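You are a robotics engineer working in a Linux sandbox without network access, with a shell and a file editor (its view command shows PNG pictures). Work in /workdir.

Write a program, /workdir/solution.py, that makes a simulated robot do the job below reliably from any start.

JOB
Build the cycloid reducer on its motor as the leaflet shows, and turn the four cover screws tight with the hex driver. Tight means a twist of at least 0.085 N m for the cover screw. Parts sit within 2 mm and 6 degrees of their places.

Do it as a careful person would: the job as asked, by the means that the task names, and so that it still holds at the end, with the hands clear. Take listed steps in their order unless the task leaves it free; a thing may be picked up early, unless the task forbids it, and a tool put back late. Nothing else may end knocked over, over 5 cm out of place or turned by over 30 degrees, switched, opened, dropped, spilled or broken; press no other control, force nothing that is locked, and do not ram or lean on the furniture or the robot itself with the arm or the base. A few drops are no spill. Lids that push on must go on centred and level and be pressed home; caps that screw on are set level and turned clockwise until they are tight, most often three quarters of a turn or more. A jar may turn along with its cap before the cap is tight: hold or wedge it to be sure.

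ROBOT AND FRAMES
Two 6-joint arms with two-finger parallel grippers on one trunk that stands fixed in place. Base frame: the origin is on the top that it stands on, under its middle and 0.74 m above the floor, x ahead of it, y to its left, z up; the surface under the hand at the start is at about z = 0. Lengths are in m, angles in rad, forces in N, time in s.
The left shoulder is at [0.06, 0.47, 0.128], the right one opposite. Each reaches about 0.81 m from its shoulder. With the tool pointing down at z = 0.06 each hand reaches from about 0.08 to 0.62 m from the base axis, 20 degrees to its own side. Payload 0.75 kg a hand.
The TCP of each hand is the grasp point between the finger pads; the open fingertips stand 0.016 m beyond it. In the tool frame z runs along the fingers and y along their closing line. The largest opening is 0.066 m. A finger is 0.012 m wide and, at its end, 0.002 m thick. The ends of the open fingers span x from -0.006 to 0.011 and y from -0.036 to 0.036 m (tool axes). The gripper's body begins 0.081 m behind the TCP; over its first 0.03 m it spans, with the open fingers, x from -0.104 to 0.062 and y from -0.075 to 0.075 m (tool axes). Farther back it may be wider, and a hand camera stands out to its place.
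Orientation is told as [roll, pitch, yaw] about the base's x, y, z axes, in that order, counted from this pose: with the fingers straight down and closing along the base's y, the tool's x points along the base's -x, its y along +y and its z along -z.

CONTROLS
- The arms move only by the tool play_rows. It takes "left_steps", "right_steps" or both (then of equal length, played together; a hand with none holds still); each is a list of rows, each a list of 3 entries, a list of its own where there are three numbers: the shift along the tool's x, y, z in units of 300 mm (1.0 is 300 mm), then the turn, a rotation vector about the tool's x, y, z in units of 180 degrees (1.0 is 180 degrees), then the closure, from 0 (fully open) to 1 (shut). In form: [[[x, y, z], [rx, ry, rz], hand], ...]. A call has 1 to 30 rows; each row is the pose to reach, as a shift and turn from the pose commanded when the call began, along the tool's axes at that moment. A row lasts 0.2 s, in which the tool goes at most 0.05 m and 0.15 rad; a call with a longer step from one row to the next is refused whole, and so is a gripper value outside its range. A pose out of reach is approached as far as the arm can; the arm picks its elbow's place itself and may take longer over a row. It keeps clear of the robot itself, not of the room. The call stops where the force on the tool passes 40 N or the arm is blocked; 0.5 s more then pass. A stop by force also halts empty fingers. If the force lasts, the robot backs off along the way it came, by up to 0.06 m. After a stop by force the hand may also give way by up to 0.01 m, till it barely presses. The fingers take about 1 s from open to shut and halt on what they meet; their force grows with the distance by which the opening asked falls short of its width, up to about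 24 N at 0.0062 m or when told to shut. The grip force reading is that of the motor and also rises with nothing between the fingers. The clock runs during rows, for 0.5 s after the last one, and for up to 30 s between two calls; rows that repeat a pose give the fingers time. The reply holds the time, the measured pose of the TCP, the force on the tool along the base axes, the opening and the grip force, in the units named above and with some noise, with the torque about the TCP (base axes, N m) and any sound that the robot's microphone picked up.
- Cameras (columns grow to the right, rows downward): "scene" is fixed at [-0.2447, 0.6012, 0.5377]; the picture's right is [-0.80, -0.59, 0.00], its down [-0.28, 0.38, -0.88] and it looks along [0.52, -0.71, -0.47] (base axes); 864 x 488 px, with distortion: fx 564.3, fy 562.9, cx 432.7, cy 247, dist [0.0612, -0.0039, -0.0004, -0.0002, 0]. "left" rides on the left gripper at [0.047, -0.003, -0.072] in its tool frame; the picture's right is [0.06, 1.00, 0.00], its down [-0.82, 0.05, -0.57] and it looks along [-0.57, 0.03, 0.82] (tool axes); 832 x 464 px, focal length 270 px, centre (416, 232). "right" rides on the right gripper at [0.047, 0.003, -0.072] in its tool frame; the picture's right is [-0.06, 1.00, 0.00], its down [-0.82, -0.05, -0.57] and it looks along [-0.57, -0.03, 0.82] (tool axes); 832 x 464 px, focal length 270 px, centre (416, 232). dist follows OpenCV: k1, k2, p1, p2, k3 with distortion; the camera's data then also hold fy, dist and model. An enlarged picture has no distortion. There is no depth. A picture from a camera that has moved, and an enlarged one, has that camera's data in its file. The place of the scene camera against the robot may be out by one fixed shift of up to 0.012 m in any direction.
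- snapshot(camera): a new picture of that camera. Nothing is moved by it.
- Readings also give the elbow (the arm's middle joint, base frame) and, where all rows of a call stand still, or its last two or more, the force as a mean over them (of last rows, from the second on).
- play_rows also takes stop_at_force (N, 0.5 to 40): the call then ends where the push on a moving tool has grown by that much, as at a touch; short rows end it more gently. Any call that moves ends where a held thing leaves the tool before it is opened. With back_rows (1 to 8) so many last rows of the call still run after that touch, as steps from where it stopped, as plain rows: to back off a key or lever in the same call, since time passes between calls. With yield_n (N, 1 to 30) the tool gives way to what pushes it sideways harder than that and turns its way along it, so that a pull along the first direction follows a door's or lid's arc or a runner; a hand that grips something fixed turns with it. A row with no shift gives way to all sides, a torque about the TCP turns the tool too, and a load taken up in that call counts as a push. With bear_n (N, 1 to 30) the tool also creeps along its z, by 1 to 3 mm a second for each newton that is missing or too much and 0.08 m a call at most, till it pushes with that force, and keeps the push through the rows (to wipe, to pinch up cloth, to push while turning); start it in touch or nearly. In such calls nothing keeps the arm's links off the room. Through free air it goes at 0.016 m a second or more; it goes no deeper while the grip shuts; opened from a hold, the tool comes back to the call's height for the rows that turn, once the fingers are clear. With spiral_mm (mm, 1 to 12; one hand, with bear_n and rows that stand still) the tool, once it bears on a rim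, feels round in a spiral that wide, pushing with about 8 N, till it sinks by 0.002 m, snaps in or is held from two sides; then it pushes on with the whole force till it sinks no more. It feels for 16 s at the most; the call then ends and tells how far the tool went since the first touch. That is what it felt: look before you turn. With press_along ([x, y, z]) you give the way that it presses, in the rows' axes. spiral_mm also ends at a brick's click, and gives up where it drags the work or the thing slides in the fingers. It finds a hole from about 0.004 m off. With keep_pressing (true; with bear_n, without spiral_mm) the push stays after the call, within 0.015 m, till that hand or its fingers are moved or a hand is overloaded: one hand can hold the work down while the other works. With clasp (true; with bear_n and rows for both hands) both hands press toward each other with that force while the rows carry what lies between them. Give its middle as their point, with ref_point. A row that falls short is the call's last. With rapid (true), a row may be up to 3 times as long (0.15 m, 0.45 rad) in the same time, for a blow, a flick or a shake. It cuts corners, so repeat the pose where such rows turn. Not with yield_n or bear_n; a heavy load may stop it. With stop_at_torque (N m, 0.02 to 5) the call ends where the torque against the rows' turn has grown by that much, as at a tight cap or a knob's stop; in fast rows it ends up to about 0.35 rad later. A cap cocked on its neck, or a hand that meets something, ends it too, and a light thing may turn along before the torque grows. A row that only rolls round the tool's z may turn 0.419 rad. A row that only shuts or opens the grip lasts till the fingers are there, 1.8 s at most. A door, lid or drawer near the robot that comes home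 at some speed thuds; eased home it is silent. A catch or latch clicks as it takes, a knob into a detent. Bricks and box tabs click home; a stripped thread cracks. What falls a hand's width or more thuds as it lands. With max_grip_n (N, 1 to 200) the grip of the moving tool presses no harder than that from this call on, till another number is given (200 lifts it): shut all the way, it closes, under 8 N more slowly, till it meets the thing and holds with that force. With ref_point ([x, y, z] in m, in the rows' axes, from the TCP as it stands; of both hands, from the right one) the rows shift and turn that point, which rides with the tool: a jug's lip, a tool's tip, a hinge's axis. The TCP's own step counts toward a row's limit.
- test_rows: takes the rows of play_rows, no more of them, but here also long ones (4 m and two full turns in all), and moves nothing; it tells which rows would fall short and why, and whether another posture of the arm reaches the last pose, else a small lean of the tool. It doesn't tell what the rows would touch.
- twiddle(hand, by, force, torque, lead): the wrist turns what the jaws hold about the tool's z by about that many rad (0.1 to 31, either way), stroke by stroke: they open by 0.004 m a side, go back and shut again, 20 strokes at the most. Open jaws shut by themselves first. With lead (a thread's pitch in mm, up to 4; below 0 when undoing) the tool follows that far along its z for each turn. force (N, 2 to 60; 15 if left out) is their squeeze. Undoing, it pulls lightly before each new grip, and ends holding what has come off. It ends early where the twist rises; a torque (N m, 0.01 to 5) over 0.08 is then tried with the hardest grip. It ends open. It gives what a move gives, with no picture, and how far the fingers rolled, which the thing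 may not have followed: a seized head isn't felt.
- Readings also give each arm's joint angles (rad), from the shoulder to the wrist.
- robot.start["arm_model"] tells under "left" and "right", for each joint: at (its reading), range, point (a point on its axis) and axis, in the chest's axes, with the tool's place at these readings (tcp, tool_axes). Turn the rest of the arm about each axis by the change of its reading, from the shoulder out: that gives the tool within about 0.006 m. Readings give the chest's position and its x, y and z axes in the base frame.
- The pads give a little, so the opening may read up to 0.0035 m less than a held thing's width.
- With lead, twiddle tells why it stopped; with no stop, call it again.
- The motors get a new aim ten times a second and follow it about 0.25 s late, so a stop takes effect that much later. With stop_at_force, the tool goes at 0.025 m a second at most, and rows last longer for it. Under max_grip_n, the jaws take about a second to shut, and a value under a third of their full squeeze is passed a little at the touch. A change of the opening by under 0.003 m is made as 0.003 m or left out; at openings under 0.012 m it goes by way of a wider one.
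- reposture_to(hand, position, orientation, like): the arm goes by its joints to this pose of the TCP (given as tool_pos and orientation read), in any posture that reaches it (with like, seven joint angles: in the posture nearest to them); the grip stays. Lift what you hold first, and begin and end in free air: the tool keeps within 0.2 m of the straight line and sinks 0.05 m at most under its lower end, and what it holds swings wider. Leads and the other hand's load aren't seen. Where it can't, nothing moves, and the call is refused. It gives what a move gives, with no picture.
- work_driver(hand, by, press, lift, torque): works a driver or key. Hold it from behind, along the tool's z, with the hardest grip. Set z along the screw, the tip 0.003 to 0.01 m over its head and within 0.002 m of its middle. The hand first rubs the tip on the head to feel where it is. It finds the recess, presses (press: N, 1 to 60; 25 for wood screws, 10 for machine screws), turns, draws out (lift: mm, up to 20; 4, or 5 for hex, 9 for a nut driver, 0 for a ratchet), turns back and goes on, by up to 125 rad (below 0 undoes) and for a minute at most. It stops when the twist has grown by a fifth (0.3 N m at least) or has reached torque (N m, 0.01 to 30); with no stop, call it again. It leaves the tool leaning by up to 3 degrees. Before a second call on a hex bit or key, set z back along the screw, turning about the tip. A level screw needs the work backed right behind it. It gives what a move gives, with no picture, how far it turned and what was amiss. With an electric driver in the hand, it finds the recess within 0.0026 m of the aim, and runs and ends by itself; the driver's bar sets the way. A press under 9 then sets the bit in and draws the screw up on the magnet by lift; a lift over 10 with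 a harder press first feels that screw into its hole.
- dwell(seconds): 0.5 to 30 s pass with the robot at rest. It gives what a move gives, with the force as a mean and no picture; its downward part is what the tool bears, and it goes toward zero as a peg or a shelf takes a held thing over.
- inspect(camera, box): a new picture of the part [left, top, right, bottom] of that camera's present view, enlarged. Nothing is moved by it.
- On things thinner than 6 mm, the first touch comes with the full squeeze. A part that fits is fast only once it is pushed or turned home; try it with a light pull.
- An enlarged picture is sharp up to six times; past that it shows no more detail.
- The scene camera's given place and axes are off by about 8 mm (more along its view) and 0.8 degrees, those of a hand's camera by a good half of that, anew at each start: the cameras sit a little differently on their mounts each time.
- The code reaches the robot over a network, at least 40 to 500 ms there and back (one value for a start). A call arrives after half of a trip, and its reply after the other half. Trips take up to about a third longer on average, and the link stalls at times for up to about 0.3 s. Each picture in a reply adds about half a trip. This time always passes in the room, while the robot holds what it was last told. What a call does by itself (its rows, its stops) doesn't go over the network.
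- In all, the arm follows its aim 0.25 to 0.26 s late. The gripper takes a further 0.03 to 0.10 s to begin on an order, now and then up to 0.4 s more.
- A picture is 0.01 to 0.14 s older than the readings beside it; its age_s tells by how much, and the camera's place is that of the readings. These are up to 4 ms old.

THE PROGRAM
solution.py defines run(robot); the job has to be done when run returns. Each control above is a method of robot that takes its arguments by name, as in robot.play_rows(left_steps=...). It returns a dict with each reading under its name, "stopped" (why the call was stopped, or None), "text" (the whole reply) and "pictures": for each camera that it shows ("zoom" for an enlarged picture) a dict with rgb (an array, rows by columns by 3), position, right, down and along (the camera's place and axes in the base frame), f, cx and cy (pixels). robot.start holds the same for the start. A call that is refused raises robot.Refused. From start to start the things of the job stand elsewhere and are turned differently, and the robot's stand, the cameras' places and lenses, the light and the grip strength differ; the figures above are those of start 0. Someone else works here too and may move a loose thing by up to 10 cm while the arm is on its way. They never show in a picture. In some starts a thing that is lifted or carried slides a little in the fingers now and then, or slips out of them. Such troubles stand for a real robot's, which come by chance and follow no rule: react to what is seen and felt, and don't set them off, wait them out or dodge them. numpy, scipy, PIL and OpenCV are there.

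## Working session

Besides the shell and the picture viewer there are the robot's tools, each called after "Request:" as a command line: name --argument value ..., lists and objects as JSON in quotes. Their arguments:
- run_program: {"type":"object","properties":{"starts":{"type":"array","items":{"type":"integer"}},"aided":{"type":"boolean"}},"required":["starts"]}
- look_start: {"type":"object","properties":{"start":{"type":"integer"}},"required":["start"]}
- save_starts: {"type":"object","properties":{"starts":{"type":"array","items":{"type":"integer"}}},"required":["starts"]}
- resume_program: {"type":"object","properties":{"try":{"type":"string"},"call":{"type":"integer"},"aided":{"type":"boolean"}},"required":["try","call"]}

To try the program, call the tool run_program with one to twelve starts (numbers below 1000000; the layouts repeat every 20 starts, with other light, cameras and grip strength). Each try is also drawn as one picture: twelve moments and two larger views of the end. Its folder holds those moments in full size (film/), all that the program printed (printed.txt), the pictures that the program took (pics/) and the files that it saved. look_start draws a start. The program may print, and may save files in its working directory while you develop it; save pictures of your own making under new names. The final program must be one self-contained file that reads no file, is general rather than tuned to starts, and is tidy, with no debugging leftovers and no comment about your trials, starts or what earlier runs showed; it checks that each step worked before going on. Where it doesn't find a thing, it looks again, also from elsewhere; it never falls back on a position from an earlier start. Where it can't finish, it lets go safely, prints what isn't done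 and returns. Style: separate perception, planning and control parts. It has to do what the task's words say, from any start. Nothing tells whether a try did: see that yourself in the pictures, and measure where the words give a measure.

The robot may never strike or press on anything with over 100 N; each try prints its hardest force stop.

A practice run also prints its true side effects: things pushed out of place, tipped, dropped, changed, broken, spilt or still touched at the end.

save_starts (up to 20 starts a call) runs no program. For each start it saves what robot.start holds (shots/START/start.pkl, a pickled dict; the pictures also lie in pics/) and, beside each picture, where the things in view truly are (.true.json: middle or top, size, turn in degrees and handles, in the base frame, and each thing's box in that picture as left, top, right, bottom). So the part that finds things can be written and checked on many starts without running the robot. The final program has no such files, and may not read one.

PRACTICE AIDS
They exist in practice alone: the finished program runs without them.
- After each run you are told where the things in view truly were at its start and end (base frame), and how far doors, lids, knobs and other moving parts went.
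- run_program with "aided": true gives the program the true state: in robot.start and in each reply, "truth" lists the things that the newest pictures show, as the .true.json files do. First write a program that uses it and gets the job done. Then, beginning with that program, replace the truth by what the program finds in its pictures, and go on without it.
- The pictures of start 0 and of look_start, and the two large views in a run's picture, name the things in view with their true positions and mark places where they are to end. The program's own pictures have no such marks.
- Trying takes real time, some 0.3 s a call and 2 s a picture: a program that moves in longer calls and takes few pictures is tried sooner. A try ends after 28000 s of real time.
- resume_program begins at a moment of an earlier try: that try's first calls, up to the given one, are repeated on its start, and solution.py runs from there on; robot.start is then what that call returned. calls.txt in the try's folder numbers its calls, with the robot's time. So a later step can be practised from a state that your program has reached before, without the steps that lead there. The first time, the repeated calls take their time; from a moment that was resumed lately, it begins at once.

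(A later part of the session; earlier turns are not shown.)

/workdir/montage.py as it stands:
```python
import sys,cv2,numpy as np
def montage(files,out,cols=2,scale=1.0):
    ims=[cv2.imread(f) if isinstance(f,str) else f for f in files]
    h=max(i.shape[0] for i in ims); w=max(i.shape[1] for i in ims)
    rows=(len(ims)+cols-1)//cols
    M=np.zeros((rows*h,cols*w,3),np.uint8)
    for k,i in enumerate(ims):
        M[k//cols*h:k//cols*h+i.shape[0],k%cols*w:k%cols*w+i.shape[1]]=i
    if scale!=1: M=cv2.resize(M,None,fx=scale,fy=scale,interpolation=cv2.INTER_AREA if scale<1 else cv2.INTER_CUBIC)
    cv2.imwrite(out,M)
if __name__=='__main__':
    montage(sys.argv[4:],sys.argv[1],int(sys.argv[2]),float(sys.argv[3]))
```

```bash
cd /workdir && ls && cat devlib.py && cat build.py
```

```text
__pycache__
an1.py
ba0.py
build.py
devlib.py
dv.py
g2.py
g_motor.py
geo.py
montage.py
pics
runs
shots
sol.py
solution.py
src
start0
t1.py
t2.py
t3.py
v
import numpy as np, cv2, time, pickle, math
from scipy.spatial.transform import Rotation as Rot
R0=np.diag([-1.,1.,-1.])
def rpy2R(o): return Rot.from_euler('xyz',o).as_matrix()@R0
def rv(R): return Rot.from_matrix(R).as_rotvec()
def Rv(v): return Rot.from_rotvec(v).as_matrix()
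class Arm:
    def __init__(s,robot,side):
        s.robot=robot; s.side=side; s.take(robot.start); s.cp=s.p.copy(); s.cR=s.R.copy(); s.g=0.
    def take(s,r):
        s.r=r; s.p=np.array(r[s.side+'_tool_pos']); s.R=rpy2R(r[s.side+'_orientation'])
        s.w=r[s.side+'_grip_width']; s.F=np.array(r[s.side+'_force'])
    def rows(s,p,R,g,step=0.045,astep=0.14,hold=0):
        d=s.cR.T@(p-s.cp); w=rv(s.cR.T@R)
        n=max(1,int(math.ceil(max(np.linalg.norm(d)/step,np.linalg.norm(w)/astep))))
        rows=[[list(d*k/n/0.3),list(w*k/n/math.pi),g] for k in range(1,n+1)]
        return rows+[rows[-1]]*hold
    def go(s,p,R=None,g=None,step=0.045,hold=0,**kw):
        p=np.array(p,float); R=s.cR if R is None else R; g=s.g if g is None else g
        rows=s.rows(p,R,g,step,hold=hold)
        t=time.time()
        r=s.robot.play_rows(**{s.side+'_steps':rows},**kw)
        s.take(r); s.cp=p; s.cR=R; s.g=g
        print(s.side,'go',np.round(p,4),'err',np.round((s.p-p)*1000,1),np.round(np.degrees(rv(s.R@R.T)),2),'F',s.F,'w',s.w,r['stopped'],'t',r['time'],'real %.1f'%(time.time()-t),list(r['pictures']))
        return r
def proj(pic,P):
    d=np.atleast_2d(P)-pic['position']
    x=d@pic['right'];y=d@pic['down'];z=d@pic['along']
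    u=x/z;v=y/z
    if 'dist' in pic:
        k=pic['dist'];r2=u*u+v*v;s=1+k[0]*r2+k[1]*r2*r2
        u,v=u*s+2*k[2]*u*v+k[3]*(r2+2*u*u),v*s+k[2]*(r2+2*v*v)+2*k[3]*u*v
    return np.c_[pic['cx']+pic['f']*u,pic['cy']+pic.get('fy',pic['f'])*v]
def zoom(robot,cam,c,z):
    W,H=(864,488) if cam=='scene' else (832,464)
    w,h=W/z/2,H/z/2
    x=np.clip(c[0],w,W-w);y=np.clip(c[1],h,H-h)
    return robot.inspect(camera=cam,box=[float(x-w),float(y-h),float(x+w),float(y+h)])['pictures']['zoom']
def truth(r,name): return [t for t in r['truth'] if name in t['name']]
def save(name,pic):
    cv2.imwrite(name+'.png',pic['rgb'][...,::-1]); pickle.dump(pic,open(name+'.pkl','wb'))

UP,FORE,TOOL,BEND=0.30585,0.30,0.1997,0.1960
def rx(a): c,s=math.cos(a),math.sin(a); return np.array([[1,0,0],[0,c,-s],[0,s,c]])
def ry(a): c,s=math.cos(a),math.sin(a); return np.array([[c,0,s],[0,1,0],[-s,0,c]])
def rz(a): c,s=math.cos(a),math.sin(a); return np.array([[c,-s,0],[s,c,0],[0,0,1]])
class Kin:
    def __init__(s,side):
        s.sg=-1 if side=='left' else 1
        s.S=np.array([0.06,-0.47*s.sg,0.128])
        s.m=np.array([s.sg,1,1,s.sg,1,s.sg])
    def frames(s,q):
        q=np.array(q)*s.m
        R1=rz(q[0]); R2=R1@ry(q[1]); E=s.S+R2@ry(BEND)@[0,0,UP]
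        R3=R2@ry(q[2]); W=E+R3@[0,0,FORE]; R4=R3@rz(q[3]); R5=R4@ry(q[4]); R6=R5@rz(q[5])
        P=W+R6@[0,0,TOOL]
        ax=np.array([R1[:,2],R1[:,1],R1[:,1],R3[:,2],R4[:,1],R5[:,2]])*s.m[:,None]
        return P,R6,np.array([s.S,s.S,E,W,W,W]),ax
    def fk(s,q): return s.frames(q)[:2]
    def jac(s,q):
        P,R,o,ax=s.frames(q)
        return np.vstack([np.cross(ax,P-o).T,ax.T])
    def ik(s,p,R):
        W=p-R[:,2]*TOOL-s.S; a=math.atan2(W[1],W[0]); h=math.hypot(W[0],W[1]); d=np.linalg.norm(W)
        if d>=UP+FORE: return None
        el=math.acos((d*d-UP*UP-FORE*FORE)/(2*UP*FORE))
        u=math.atan2(h,W[2])-math.atan2(FORE*math.sin(el),UP+FORE*math.cos(el))
        q2=u-BEND;q3=el+BEND
        M=(rz(a)@ry(q2+q3)).T@R
        return np.array([a,q2,q3,math.atan2(M[1,2],M[0,2]),math.acos(M[2,2]),math.atan2(M[2,1],-M[2,0])])*s.m
def R2rpy(R): return Rot.from_matrix(R@R0.T).as_euler('xyz')
def q6(r,side): return np.array(r[side+'_joint angles'])[[0,1,3,4,5,6]]
def q7(q): return [q[0],q[1],0.,q[2],q[3],q[4],q[5]]
import glob,sys
src=''.join(open(f).read() for f in sorted(glob.glob('/workdir/src/*.py')))
open('/workdir/sol.py','w').write(src.rstrip()+'\n')
```

```bash
cd /workdir && cat src/a_math.py src/b_vision.py src/c_parts.py dv.py
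```

```text
import math

import cv2
import numpy as np
from scipy.ndimage import gaussian_filter1d
from scipy.spatial.transform import Rotation

# ======================================================================================
# Geometry.  A pose is a 4 x 4 matrix; lengths are in m and angles in rad.
# ======================================================================================

MM = 0.001
DEG = math.pi / 180
UP = np.array([0.0, 0.0, 1.0])
FINGERS_DOWN = np.diag([-1.0, 1.0, -1.0])


def rot(vector):
    return cv2.Rodrigues(np.asarray(vector, float))[0]


def rot_vector(matrix):
    return Rotation.from_matrix(matrix).as_rotvec()


def rot_y(angle):
    c, s = math.cos(angle), math.sin(angle)
    return np.array([[c, 0, s], [0, 1, 0], [-s, 0, c]])


def rot_z(angle):
    c, s = math.cos(angle), math.sin(angle)
    return np.array([[c, -s, 0], [s, c, 0], [0, 0, 1]])


def pose(position=(0, 0, 0), rotation=None):
    matrix = np.eye(4)
    matrix[:3, 3] = position
    if rotation is not None:
        matrix[:3, :3] = rotation
    return matrix


def inverse(matrix):
    return pose(-matrix[:3, :3].T @ matrix[:3, 3], matrix[:3, :3].T)


def apply(matrix, points):
    return np.asarray(points, float) @ matrix[:3, :3].T + matrix[:3, 3]


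def shifted(matrix, shift):
    return pose(matrix[:3, 3] + shift, matrix[:3, :3])


def twist_pose(twist):
    return pose(twist[:3], rot(twist[3:]))


def pose_twist(matrix):
    return np.r_[matrix[:3, 3], rot_vector(matrix[:3, :3])]


def difference(goal, start):
    """Shift and turn from one pose to another, along the axes of the frame they are given in."""
    return np.r_[goal[:3, 3] - start[:3, 3], rot_vector(goal[:3, :3] @ start[:3, :3].T)]


def between(start, goal, share):
    step = difference(goal, start) * share
    return pose(start[:3, 3] + step[:3], rot(step[3:]) @ start[:3, :3])


def norm(vector):
    return float(np.linalg.norm(vector))


def unit(vector):
    return np.asarray(vector, float) / max(norm(vector), 1e-12)


def wrap(angle, period=2 * math.pi):
    return (angle + period / 2) % period - period / 2


def heading(vector):
    return math.atan2(vector[1], vector[0])


def level(angle):
    return np.array([math.cos(angle), math.sin(angle), 0.0])


def angle_between(a, b):
    return math.atan2(norm(np.cross(a, b)), float(np.dot(a, b)))


def turn_onto(a, b):
    """The smallest rotation that takes direction a to direction b."""
    return rot(unit(np.cross(a, b)) * angle_between(a, b))


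def hand_rotation(yaw, pitch=0.0):
    """Fingers down, leaning by pitch about their closing line, then turned by yaw."""
    return rot_z(yaw) @ rot_y(pitch) @ FINGERS_DOWN


# ======================================================================================
# Perception: pictures, edge models and their fit
# ======================================================================================


class View:
    """One picture, with the pose of its camera (x right, y down, z along the view)."""

    def __init__(self, picture):
        self.rgb = picture["rgb"]
        self.height, self.width = self.rgb.shape[:2]
        self.f = float(picture["f"])
        self.middle = np.array([picture["cx"], picture["cy"]], float)
        left, _, right = np.linalg.svd(np.column_stack([picture[k] for k in ("right", "down", "along")]))
        self.camera = pose(picture["position"], left @ right)
        self.blocked = np.zeros((self.height, self.width), np.uint8)
        self._blurred = {}

    def pixels(self, in_camera):
        return self.middle + self.f * in_camera[..., :2] / np.maximum(in_camera[..., 2:], 1e-4)

    def project(self, points):
        return self.pixels(apply(inverse(self.camera), points))

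    def ray(self, pixels):
        flat = (np.asarray(pixels, float) - self.middle) / self.f
        return np.concatenate([flat, np.ones_like(flat[..., :1])], -1) @ self.camera[:3, :3].T

    def on_level(self, pixels, height):
        """Where the rays through pixels meet the level plane at this height."""
        ray, eye = self.ray(pixels), self.camera[:3, 3]
        return eye + ray * (height - eye[2]) / np.minimum(ray[..., 2:], -1e-3)

    def shows(self, pixels, margin=3):
        x, y = np.atleast_2d(pixels).T
        inside = (x > margin) & (x < self.width - margin) & (y > margin) & (y < self.height - margin)
        inside[inside] = self.blocked[y[inside].astype(int), x[inside].astype(int)] == 0
        return inside

    def block(self, pixels, grow=0):
        """Leaves the convex hull of these pixels out of all fits."""
        hull = cv2.convexHull(np.clip(pixels, -2e4, 2e4).astype(np.int32))
        cv2.fillConvexPoly(self.blocked, hull, 1)
        if grow >= 1:
            cv2.polylines(self.blocked, [hull], True, 1, int(2 * grow))

    def blurred(self, sigma):
        key = round(2 * math.log2(sigma))
        if key not in self._blurred:
            tone = np.sqrt(self.rgb.astype(np.float32) + 12) * 22
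            self._blurred[key] = cv2.GaussianBlur(tone, (0, 0), 2 ** (key / 2))
        return self._blurred[key]

    def sample(self, pixels, sigma=0.7):
        at = (pixels - 0.5).astype(np.float32)
        return cv2.remap(self.blurred(sigma), at[..., 0], at[..., 1], cv2.INTER_LINEAR, borderMode=cv2.BORDER_REPLICATE)


class Shape:
    """The edges of a thing in its own frame, and upright cylinders that may hide them.  Given in mm."""

    def __init__(self, spacing=1.0):
        self.spacing = spacing
        self.points, self.tangents = np.zeros((0, 3)), np.zeros((0, 3))
        self.walls, self.solids = [], []

    def path(self, corners):
        corners = np.asarray(corners, float)
        run = np.r_[0, np.cumsum(np.linalg.norm(np.diff(corners, axis=0), axis=1))]
        count = max(2, round(run[-1] / self.spacing))
        at = (np.arange(count) + 0.5) * run[-1] / count
        points, ahead, behind = (np.column_stack([np.interp(at + step, run, c) for c in corners.T])
                                 for step in (0, 0.2, -0.2))
        self.points = np.vstack([self.points, points * MM])
        self.tangents = np.vstack([self.tangents, (ahead - behind) / 0.4])
        return self

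    def ring(self, radius, z, at=(0, 0), arc=(0, 2 * math.pi)):
        angles = np.linspace(*arc, 121)
        return self.path(np.column_stack([at[0] + radius * np.cos(angles), at[1] + radius * np.sin(angles),
                                          np.full(121, z)]))

    def solid(self, radius, low, high, at=(0, 0)):
        self.solids.append(np.array([*at, radius, low, high]) * MM)
        return self

    def cylinder(self, radius, low, high, at=(0, 0)):
        self.walls.append(np.array([*at, radius, low, high]) * MM)
        return self.solid(radius, low, high, at)

    def add(self, other, placement):
        """Takes in another shape that stands upright at this pose."""
        self.points = np.vstack([self.points, apply(placement, other.points)])
        self.tangents = np.vstack([self.tangents, other.tangents @ placement[:3, :3].T])
        for mine, theirs in ((self.walls, other.walls), (self.solids, other.solids)):
            for x, y, radius, low, high in theirs:
                foot = apply(placement, [x, y, low])
                mine.append(np.array([foot[0], foot[1], radius, foot[2], foot[2] + high - low]))
        return self

    def hides(self, points, eye):
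        if not self.solids or not len(points):
            return np.zeros(len(points), bool)
        x, y, radius, low, high = np.array(self.solids).T[:, :, None]
        slack = 0.1 * MM
        way = eye - points
        rise = np.where(np.abs(way[:, 2]) < 1e-9, 1e-9, way[:, 2])
        a, b = (low + slack - points[:, 2]) / rise, (high - slack - points[:, 2]) / rise
        enter, leave = np.maximum(np.minimum(a, b), 0), np.minimum(np.maximum(a, b), 1)
        dx, dy = points[:, 0] - x, points[:, 1] - y
        nearest = -(dx * way[:, 0] + dy * way[:, 1]) / (way[:, 0] ** 2 + way[:, 1] ** 2 + 1e-12)
        nearest = np.minimum(np.maximum(nearest, enter), leave)
        gap = np.hypot(dx + nearest * way[:, 0], dy + nearest * way[:, 1])
        return ((leave > enter) & (gap < radius - slack)).any(0)

    def edges(self, eye):
        """Points and tangents of the edges and outlines that an eye at this place can see."""
        points, tangents = [self.points], [self.tangents]
        for x, y, radius, low, high in self.walls:
            way = eye[:2] - (x, y)
            if norm(way) > 1.5 * radius:
                heights = np.arange(low + 0.7 * MM, high - 0.4 * MM, self.spacing * MM)
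                for side in (-1, 1):
                    rim = (x, y, 0) + radius * level(heading(way) + side * math.acos(radius / norm(way)))
                    points.append(rim + heights[:, None] * UP)
                    tangents.append(np.tile(UP, (len(heights), 1)))
        points, tangents = np.vstack(points), np.vstack(tangents)
        seen = ~self.hides(points, eye)
        return points[seen], tangents[seen]


def visible_edges(view, shape, placement):
    """The shape's edge points that the view shows, with their pixels and normals."""
    local = inverse(view.camera) @ placement
    points, tangents = shape.edges(inverse(local)[:3, 3])
    pixels = view.pixels(apply(local, points))
    seen = view.shows(pixels) & (apply(local, points)[:, 2] > 0.02)
    points, pixels = points[seen], pixels[seen]
    along = view.pixels(apply(local, points + 0.1 * MM * tangents[seen])) - pixels
    along /= np.linalg.norm(along, axis=1, keepdims=True) + 1e-12
    return points, pixels, along[:, ::-1] * (-1, 1)


def nearest_edges(view, pixels, normals, reach):
    """For each pixel, how far along its normal the likeliest edge lies (nan where there is none)."""
    step = max(0.7, reach / 5)
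    offsets = np.arange(-7, 8) * step
    line = pixels[:, None] + offsets[:, None] * normals[:, None]
    along = (normals[:, ::-1] * (-1.5, 1.5))[:, None]
    profile = sum(view.sample(line + k * along, step) for k in (-1, 0, 1)) / 3
    slope = np.linalg.norm(profile[:, 2:] - profile[:, :-2], axis=2)
    before, here, after = slope[:, :-2], slope[:, 1:-1], slope[:, 2:]
    offsets = offsets[2:-2]
    peak = (here >= before) & (here > after) & (here > 5)
    merit = peak * np.sqrt(here) * np.exp(-(offsets / reach) ** 2)
    pick = np.arange(len(pixels)), merit.argmax(1)
    fine = 0.5 * (before[pick] - after[pick]) / np.minimum(before[pick] - 2 * here[pick] + after[pick], -1e-6)
    return np.where(merit[pick] > 0, offsets[pick[1]] + step * fine, np.nan)


class Fit:
    """A fitted pose, the share of its edges that were found, and the information in it (own frame)."""

    def __init__(self, placement, share=0.0, count=0, information=None):
        self.pose, self.share, self.count = placement, share, count
        self.information = np.zeros((6, 6)) if information is None else information


def fit_edges(views, shape, start, spread, reaches=(2.0, 1.4, 1.0, 0.7, 0.5, 0.35, 0.3), prior=None):
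    """Moves the shape from start till its edges lie on those in the views.

    spread tells how far each of its three shifts and three turns may stray from the prior pose;
    reaches are the distances (mm) over which the edges are sought, round by round.
    """
    placement, prior = start, start if prior is None else prior
    stiffness = np.diag(1 / np.square(spread))
    for reach in reaches:
        rows, gaps, noises, count = [], [], [], 0
        for view in views:
            points, pixels, normals = visible_edges(view, shape, placement)
            if not len(points):
                continue
            local = inverse(view.camera) @ placement
            in_camera = apply(local, points)
            per_mm = view.f * MM / np.median(in_camera[:, 2])
            found = nearest_edges(view, pixels, normals, max(reach * per_mm, 1.6))
            slant = -(normals * in_camera[:, :2]).sum(1) / in_camera[:, 2]
            pull = (np.column_stack([normals, slant]) * view.f / in_camera[:, 2:]) @ local[:3, :3]
            keep = ~np.isnan(found)
            rows.append(np.hstack([pull, np.cross(points, pull)])[keep])
            gaps.append(found[keep])
            noises.append(np.full(keep.sum(), max(reach * per_mm / 3.5, 0.45)))
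            count += len(points)
        if sum(map(len, gaps)) < 10:
            return Fit(placement)
        noise = np.concatenate(noises)
        rows, gaps = np.vstack(rows) / noise[:, None], np.concatenate(gaps) / noise
        strayed, step = pose_twist(inverse(prior) @ placement), np.zeros(6)
        for width in (3.0, 2.0, 1.5, 1.0, 1.0, 1.0):
            weight = 0.15 / (1 + ((gaps - rows @ step) / width) ** 2)
            information = rows.T @ (rows * weight[:, None])
            step = np.linalg.solve(information + stiffness, rows.T @ (weight * gaps) - stiffness @ strayed)
        placement = placement @ twist_pose(step)
    return Fit(placement, float((np.abs(gaps - rows @ step) < 1.6).sum() / count), count, information)


def search_edges(view, shape, guesses, reach, grain=1.0 * MM, keep=3):
    """The best few poses among the guesses, each slid across the view by up to reach."""
    eye = view.camera[:3, 3]
    depth = apply(inverse(view.camera), guesses[0][:3, 3])[2]
    shrink = max(1.0, grain * view.f / depth)
    size = round(view.width / shrink), round(view.height / shrink)
    small = cv2.resize(view.blurred(0.7), size, interpolation=cv2.INTER_AREA)
    gx, gy = (cv2.Sobel(small, cv2.CV_32F, *order) / 4 for order in ((1, 0), (0, 1)))
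    free = cv2.resize(view.blocked, size, interpolation=cv2.INTER_NEAREST) == 0
    slope = np.sqrt((gx * gx + gy * gy).sum(2))
    strength = slope / (slope + 12) * free
    doubled = np.arctan2(2 * (gx * gy).sum(2), (gx * gx - gy * gy).sum(2))
    span = max(1, round(reach * view.f / depth / shrink))
    maps = [np.pad(cv2.GaussianBlur(strength * np.cos(doubled - k * math.pi / 4), (0, 0), 0.7), span)
            for k in range(8)]
    results = []
    for guess in guesses:
        _, pixels, normals = visible_edges(view, shape, guess)
        stride = max(1, len(pixels) // 400)
        cells = (pixels[::stride] * size / (view.width, view.height)).astype(int)
        kinds = np.round(np.arctan2(normals[::stride, 1], normals[::stride, 0]) / (math.pi / 8)).astype(int) % 8
        score = np.zeros((2 * span + 1, 2 * span + 1), np.float32)
        for (x, y), kind in zip(cells, kinds):
            score += maps[kind][y:y + 2 * span + 1, x:x + 2 * span + 1]
        for _ in range(2):
            y, x = np.unravel_index(score.argmax(), score.shape)
            old = view.project(guess[:3, 3])
            swing = turn_onto(view.ray(old), view.ray(old + (np.array([x, y]) - span) * shrink))
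            results.append((score[y, x] / (len(cells) + 20), pose(eye + swing @ (guess[:3, 3] - eye), guess[:3, :3])))
            score[max(0, y - 2):y + 3, max(0, x - 2):x + 3] = -np.inf
    return [placement for _, placement in sorted(results, key=lambda item: -item[0])[:keep]]


def locate(views, shape, guesses, reach, spread, grain=1.0 * MM, keep=3):
    """Searches round the guesses in the first view and returns the best fit to all views."""
    starts = search_edges(views[0], shape, guesses, reach, grain, keep)
    reaches = np.geomspace(2.5 * grain / MM, 0.3, 8)
    return max((fit_edges(views, shape, start, spread, reaches) for start in starts), key=lambda fit: fit.share)


# ======================================================================================
# Perception: the parts of the kit.  The motor's frame lies on its plate, x toward the first pin.
# ======================================================================================

PLATE_HEIGHT = 0.058
PINS = [44 * level(k * 2 * math.pi / 7)[:2] for k in range(7)]
POSTS = [np.array([52.0 * a, 52.0 * b]) for a, b in ((1, 1), (-1, 1), (-1, -1), (1, -1))]


def motor_shape(bare_pins=range(7), bare_shaft=True, bare_posts=True):
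    shape = Shape(1.3)
    for turn in range(4):
        shape.path(np.array([[62.75, -44, 0], [62.75, 44, 0]]) @ rot_z(turn * math.pi / 2))
    for k, at in enumerate(PINS):
        if k in bare_pins:
            shape.ring(3, 0, at).cylinder(3, 0, 20, at)
        shape.ring(3, 20, at).ring(2, 21, at).solid(2, 19, 21, at)
    for at in POSTS:
        shape.cylinder(9, 0, 25.6, at)
        if bare_posts:
            shape.ring(9, 25.6, at).ring(6.25, 28, at).ring(4.1, 29, at).ring(3.1, 28, at).solid(6.25, 25, 28, at)
    if bare_shaft:
        shape.cylinder(3, 16, 26).ring(3, 26).ring(2, 27).solid(4, 0, 16)
    return shape


"""dev helpers on top of sol"""
import pickle,glob,json,sys,time
from sol import *
from montage import montage
np.set_printoptions(linewidth=200,suppress=True,precision=4)
def overlay(view,shape,T,im=None,col=(255,0,255),r=14):
    im=view.rgb[...,::-1].copy() if im is None else im
    _,px,_=visible_edges(view,shape,T)
    for u in px: cv2.circle(im,tuple(np.round((u-0.5)*16).astype(int).tolist()),r,col,-1,cv2.LINE_AA,4)
    return im
def darkmask(v,th=50):
    g=cv2.GaussianBlur(v.rgb.max(2),(0,0),1.5)<th
    g=cv2.morphologyEx(g.astype(np.uint8),cv2.MORPH_OPEN,np.ones((int(v.f/20),)*2,np.uint8))
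    v.blocked=cv2.dilate(g,np.ones((7,7),np.uint8)); return v
def mmdeg(t): return np.round(np.asarray(t)*[1000,1000,1000,57.3,57.3,57.3],2)
def loadpic(f):
    j=json.load(open(f[:-4]+'.json')); p={k:(np.array(v) if isinstance(v,list) else v) for k,v in j.items()}; p['rgb']=cv2.imread(f)[...,::-1].copy(); return p
```

View /workdir/start0/pics/000_scene.png

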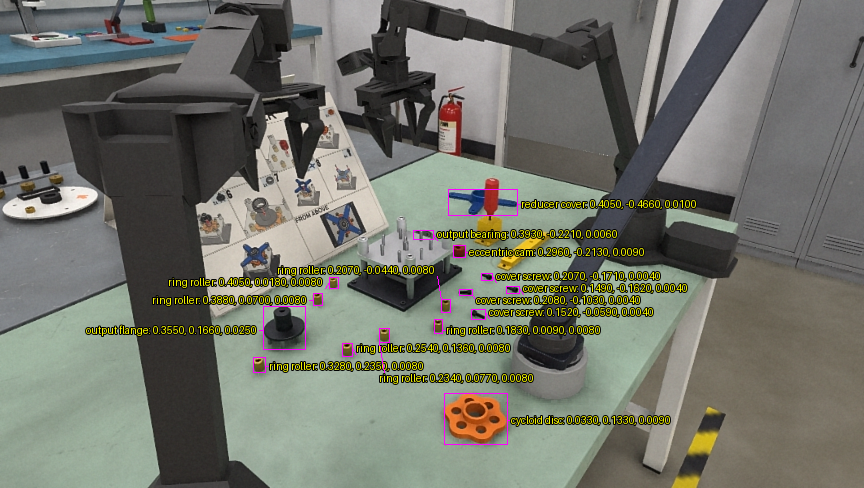

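```bash
cd /workdir && ls runs runs/004_start1 shots/1 shots/1/pics && python3 -c "
import json
j=json.load(open('shots/1/pics/000_scene.true.json'))
print(json.dumps(j)[:3500])"
```

```text
runs:
002_start1
003_start1
004_start1
005_start1
005_start25
006_start1
007_start1
007_start21
007_start41
007_start61

runs/004_start1:
bearing0.pkl
bearing0.png
bearing0_full.pkl
bearing0_full.png
bearing1.pkl
bearing1.png
bearing1_full.pkl
bearing1_full.png
calls.txt
cam0.pkl
cam0.png
cam0_full.pkl
cam0_full.png
cam1.pkl
cam1.png
cam1_full.pkl
cam1_full.png
cover0.pkl
cover0.png
cover0_full.pkl
cover0_full.png
cover1.pkl
cover1.png
cover1_full.pkl
cover1_full.png
disc0.pkl
disc0.png
disc0_full.pkl
disc0_full.png
disc1.pkl
disc1.png
disc1_full.pkl
disc1_full.png
film
film.png
flange0.pkl
flange0.png
flange0_full.pkl
flange0_full.png
flange1.pkl
flange1.png
flange1_full.pkl
flange1_full.png
motor0.pkl
motor0.png
motor0_full.pkl
motor0_full.png
motor1.pkl
motor1.png
motor1_full.pkl
motor1_full.png
motor2.pkl
motor2.png
motor2_full.pkl
motor2_full.png
motor3.pkl
motor3.png
motor3_full.pkl
motor3_full.png
motor4.pkl
motor4.png
motor4_full.pkl
motor4_full.png
pics
printed.txt
roller0.pkl
roller0.png
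roller0_full.pkl
roller0_full.png
roller1.pkl
roller1.png
roller1_full.pkl
roller1_full.png
screw0.pkl
screw0.png
screw0_full.pkl
screw0_full.png
screw1.pkl
screw1.png
screw1_full.pkl
screw1_full.png
solution.py

shots/1:
pics
start.pkl

shots/1/pics:
000_left.json
000_left.png
000_left.true.json
000_right.json
000_right.png
000_right.true.json
000_scene.json
000_scene.png
000_scene.true.json
{"time_s": 0.0, "things": [{"name": "ring roller", "centre": [0.106, 0.341, 0.008], "size": [0.014, 0.013, 0.016], "yaw": -65.0, "tilt": 0, "foot_top_z": [0.0, 0.016], "box": [274, 198, 283, 209]}, {"name": "ring roller", "centre": [0.3, 0.196, 0.008], "size": [0.014, 0.013, 0.016], "yaw": 143.0, "tilt": 0, "foot_top_z": [0.0, 0.016], "box": [404, 199, 411, 209]}, {"name": "ring roller", "centre": [0.121, 0.119, 0.008], "size": [0.014, 0.013, 0.016], "yaw": 72.0, "tilt": 0, "foot_top_z": [0.0, 0.016], "box": [346, 280, 355, 291]}, {"name": "ring roller", "centre": [0.175, 0.146, 0.008], "size": [0.014, 0.013, 0.016], "yaw": -127.0, "tilt": 0, "foot_top_z": [0.0, 0.016], "box": [363, 253, 371, 264]}, {"name": "ring roller", "centre": [0.389, 0.178, 0.008], "size": [0.014, 0.013, 0.016], "yaw": 81.0, "tilt": 0, "foot_top_z": [0.0, 0.016], "box": [447, 182, 455, 192]}, {"name": "ring roller", "centre": [0.285, -0.041, 0.008], "size": [0.014, 0.013, 0.016], "yaw": -165.0, "tilt": 0, "foot_top_z": [0.0, 0.016], "box": [475, 297, 484, 308]}, {"name": "ring roller", "centre": [0.39, 0.3, 0.008], "size": [0.014, 0.013, 0.016], "yaw": 36.0, "tilt": 0, "foot_top_z": [0.0, 0.016], "box": [411, 139, 418, 149]}, {"name": "eccentric cam", "centre": [0.129, 0.072, 0.009], "size": [0.024, 0.024, 0.017], "yaw": 150.0, "tilt": 0, "foot_top_z": [0.0, 0.017], "box": [361, 295, 376, 311]}, {"name": "cycloid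 disc", "centre": [0.037, 0.204, 0.009], "size": [0.072, 0.079, 0.017], "yaw": -173.0, "tilt": 0, "foot_top_z": [0.0, 0.017], "box": [262, 258, 307, 298]}, {"name": "output flange", "centre": [0.221, 0.356, 0.025], "size": [0.06, 0.06, 0.05], "yaw": 56.0, "tilt": 0, "foot_top_z": [0.0, 0.05], "box": [310, 150, 342, 181]}, {"name": "output bearing", "centre": [0.353, -0.18, 0.006], "size": [0.042, 0.042, 0.012], "yaw": 85.0, "tilt": 0, "foot_top_z": [0.0, 0.012], "box": [549, 329, 575, 355]}, {"name": "reducer cover", "centre": [0.37, -0.313, 0.01], "size": [0.125, 0.125, 0.02], "yaw": -113.0, "tilt": 0, "foot_top_z": [0.0, 0.02], "box": [576, 356, 675, 448]}, {"name": "cover screw", "centre": [0.093, -0.04, 0.004], "size": [0.01, 0.01, 0.022], "yaw": -166.0, "tilt": 81, "foot_top_z": [-0.004, 0.012], "box": [382, 363, 395, 370]}, {"name": "cover screw", "centre": [0.196, -0.077, 0.004], "size": [0.01, 0.01, 0.022], "yaw": -14.0, "tilt": 81, "foot_top_z": [-0.004, 0.012], "box": [444, 342, 456, 353]}, {"name": "cover screw", "centre": [0.171, -0.219, 0.004], "size": [0.01, 0.01, 0.022], "yaw": -72.0, "tilt": 81, "foot_top_z": [-0.004, 0.012], "box": [489, 419, 495, 434]}, {"name": "cover screw", "centre": [0.378, 0.037, 0.004], "size": [0.01, 0.01, 0.022], "yaw": 63.0, "tilt": 81, "foot_top_z": [-0.003, 0.011], "box": [490, 238, 497, 249]}]}
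```

```bash
cd /workdir && cat montage.py && cd runs/004_start1 && python3 ../../montage.py ../../v/m1.png 2 0.9 flange0.png flange1.png disc0.png disc1.png cam0.png cam1.png && python3 ../../montage.py ../../v/m2.png 2 0.9 roller0.png roller1.png cover0.png cover1.png screw0.png screw1.png
```

```text
import sys,cv2,numpy as np
def montage(files,out,cols=2,scale=1.0):
    ims=[cv2.imread(f) if isinstance(f,str) else f for f in files]
    h=max(i.shape[0] for i in ims); w=max(i.shape[1] for i in ims)
    rows=(len(ims)+cols-1)//cols
    M=np.zeros((rows*h,cols*w,3),np.uint8)
    for k,i in enumerate(ims):
        M[k//cols*h:k//cols*h+i.shape[0],k%cols*w:k%cols*w+i.shape[1]]=i
    if scale!=1: M=cv2.resize(M,None,fx=scale,fy=scale,interpolation=cv2.INTER_AREA if scale<1 else cv2.INTER_CUBIC)
    cv2.imwrite(out,M)
if __name__=='__main__':
    montage(sys.argv[4:],sys.argv[1],int(sys.argv[2]),float(sys.argv[3]))
```

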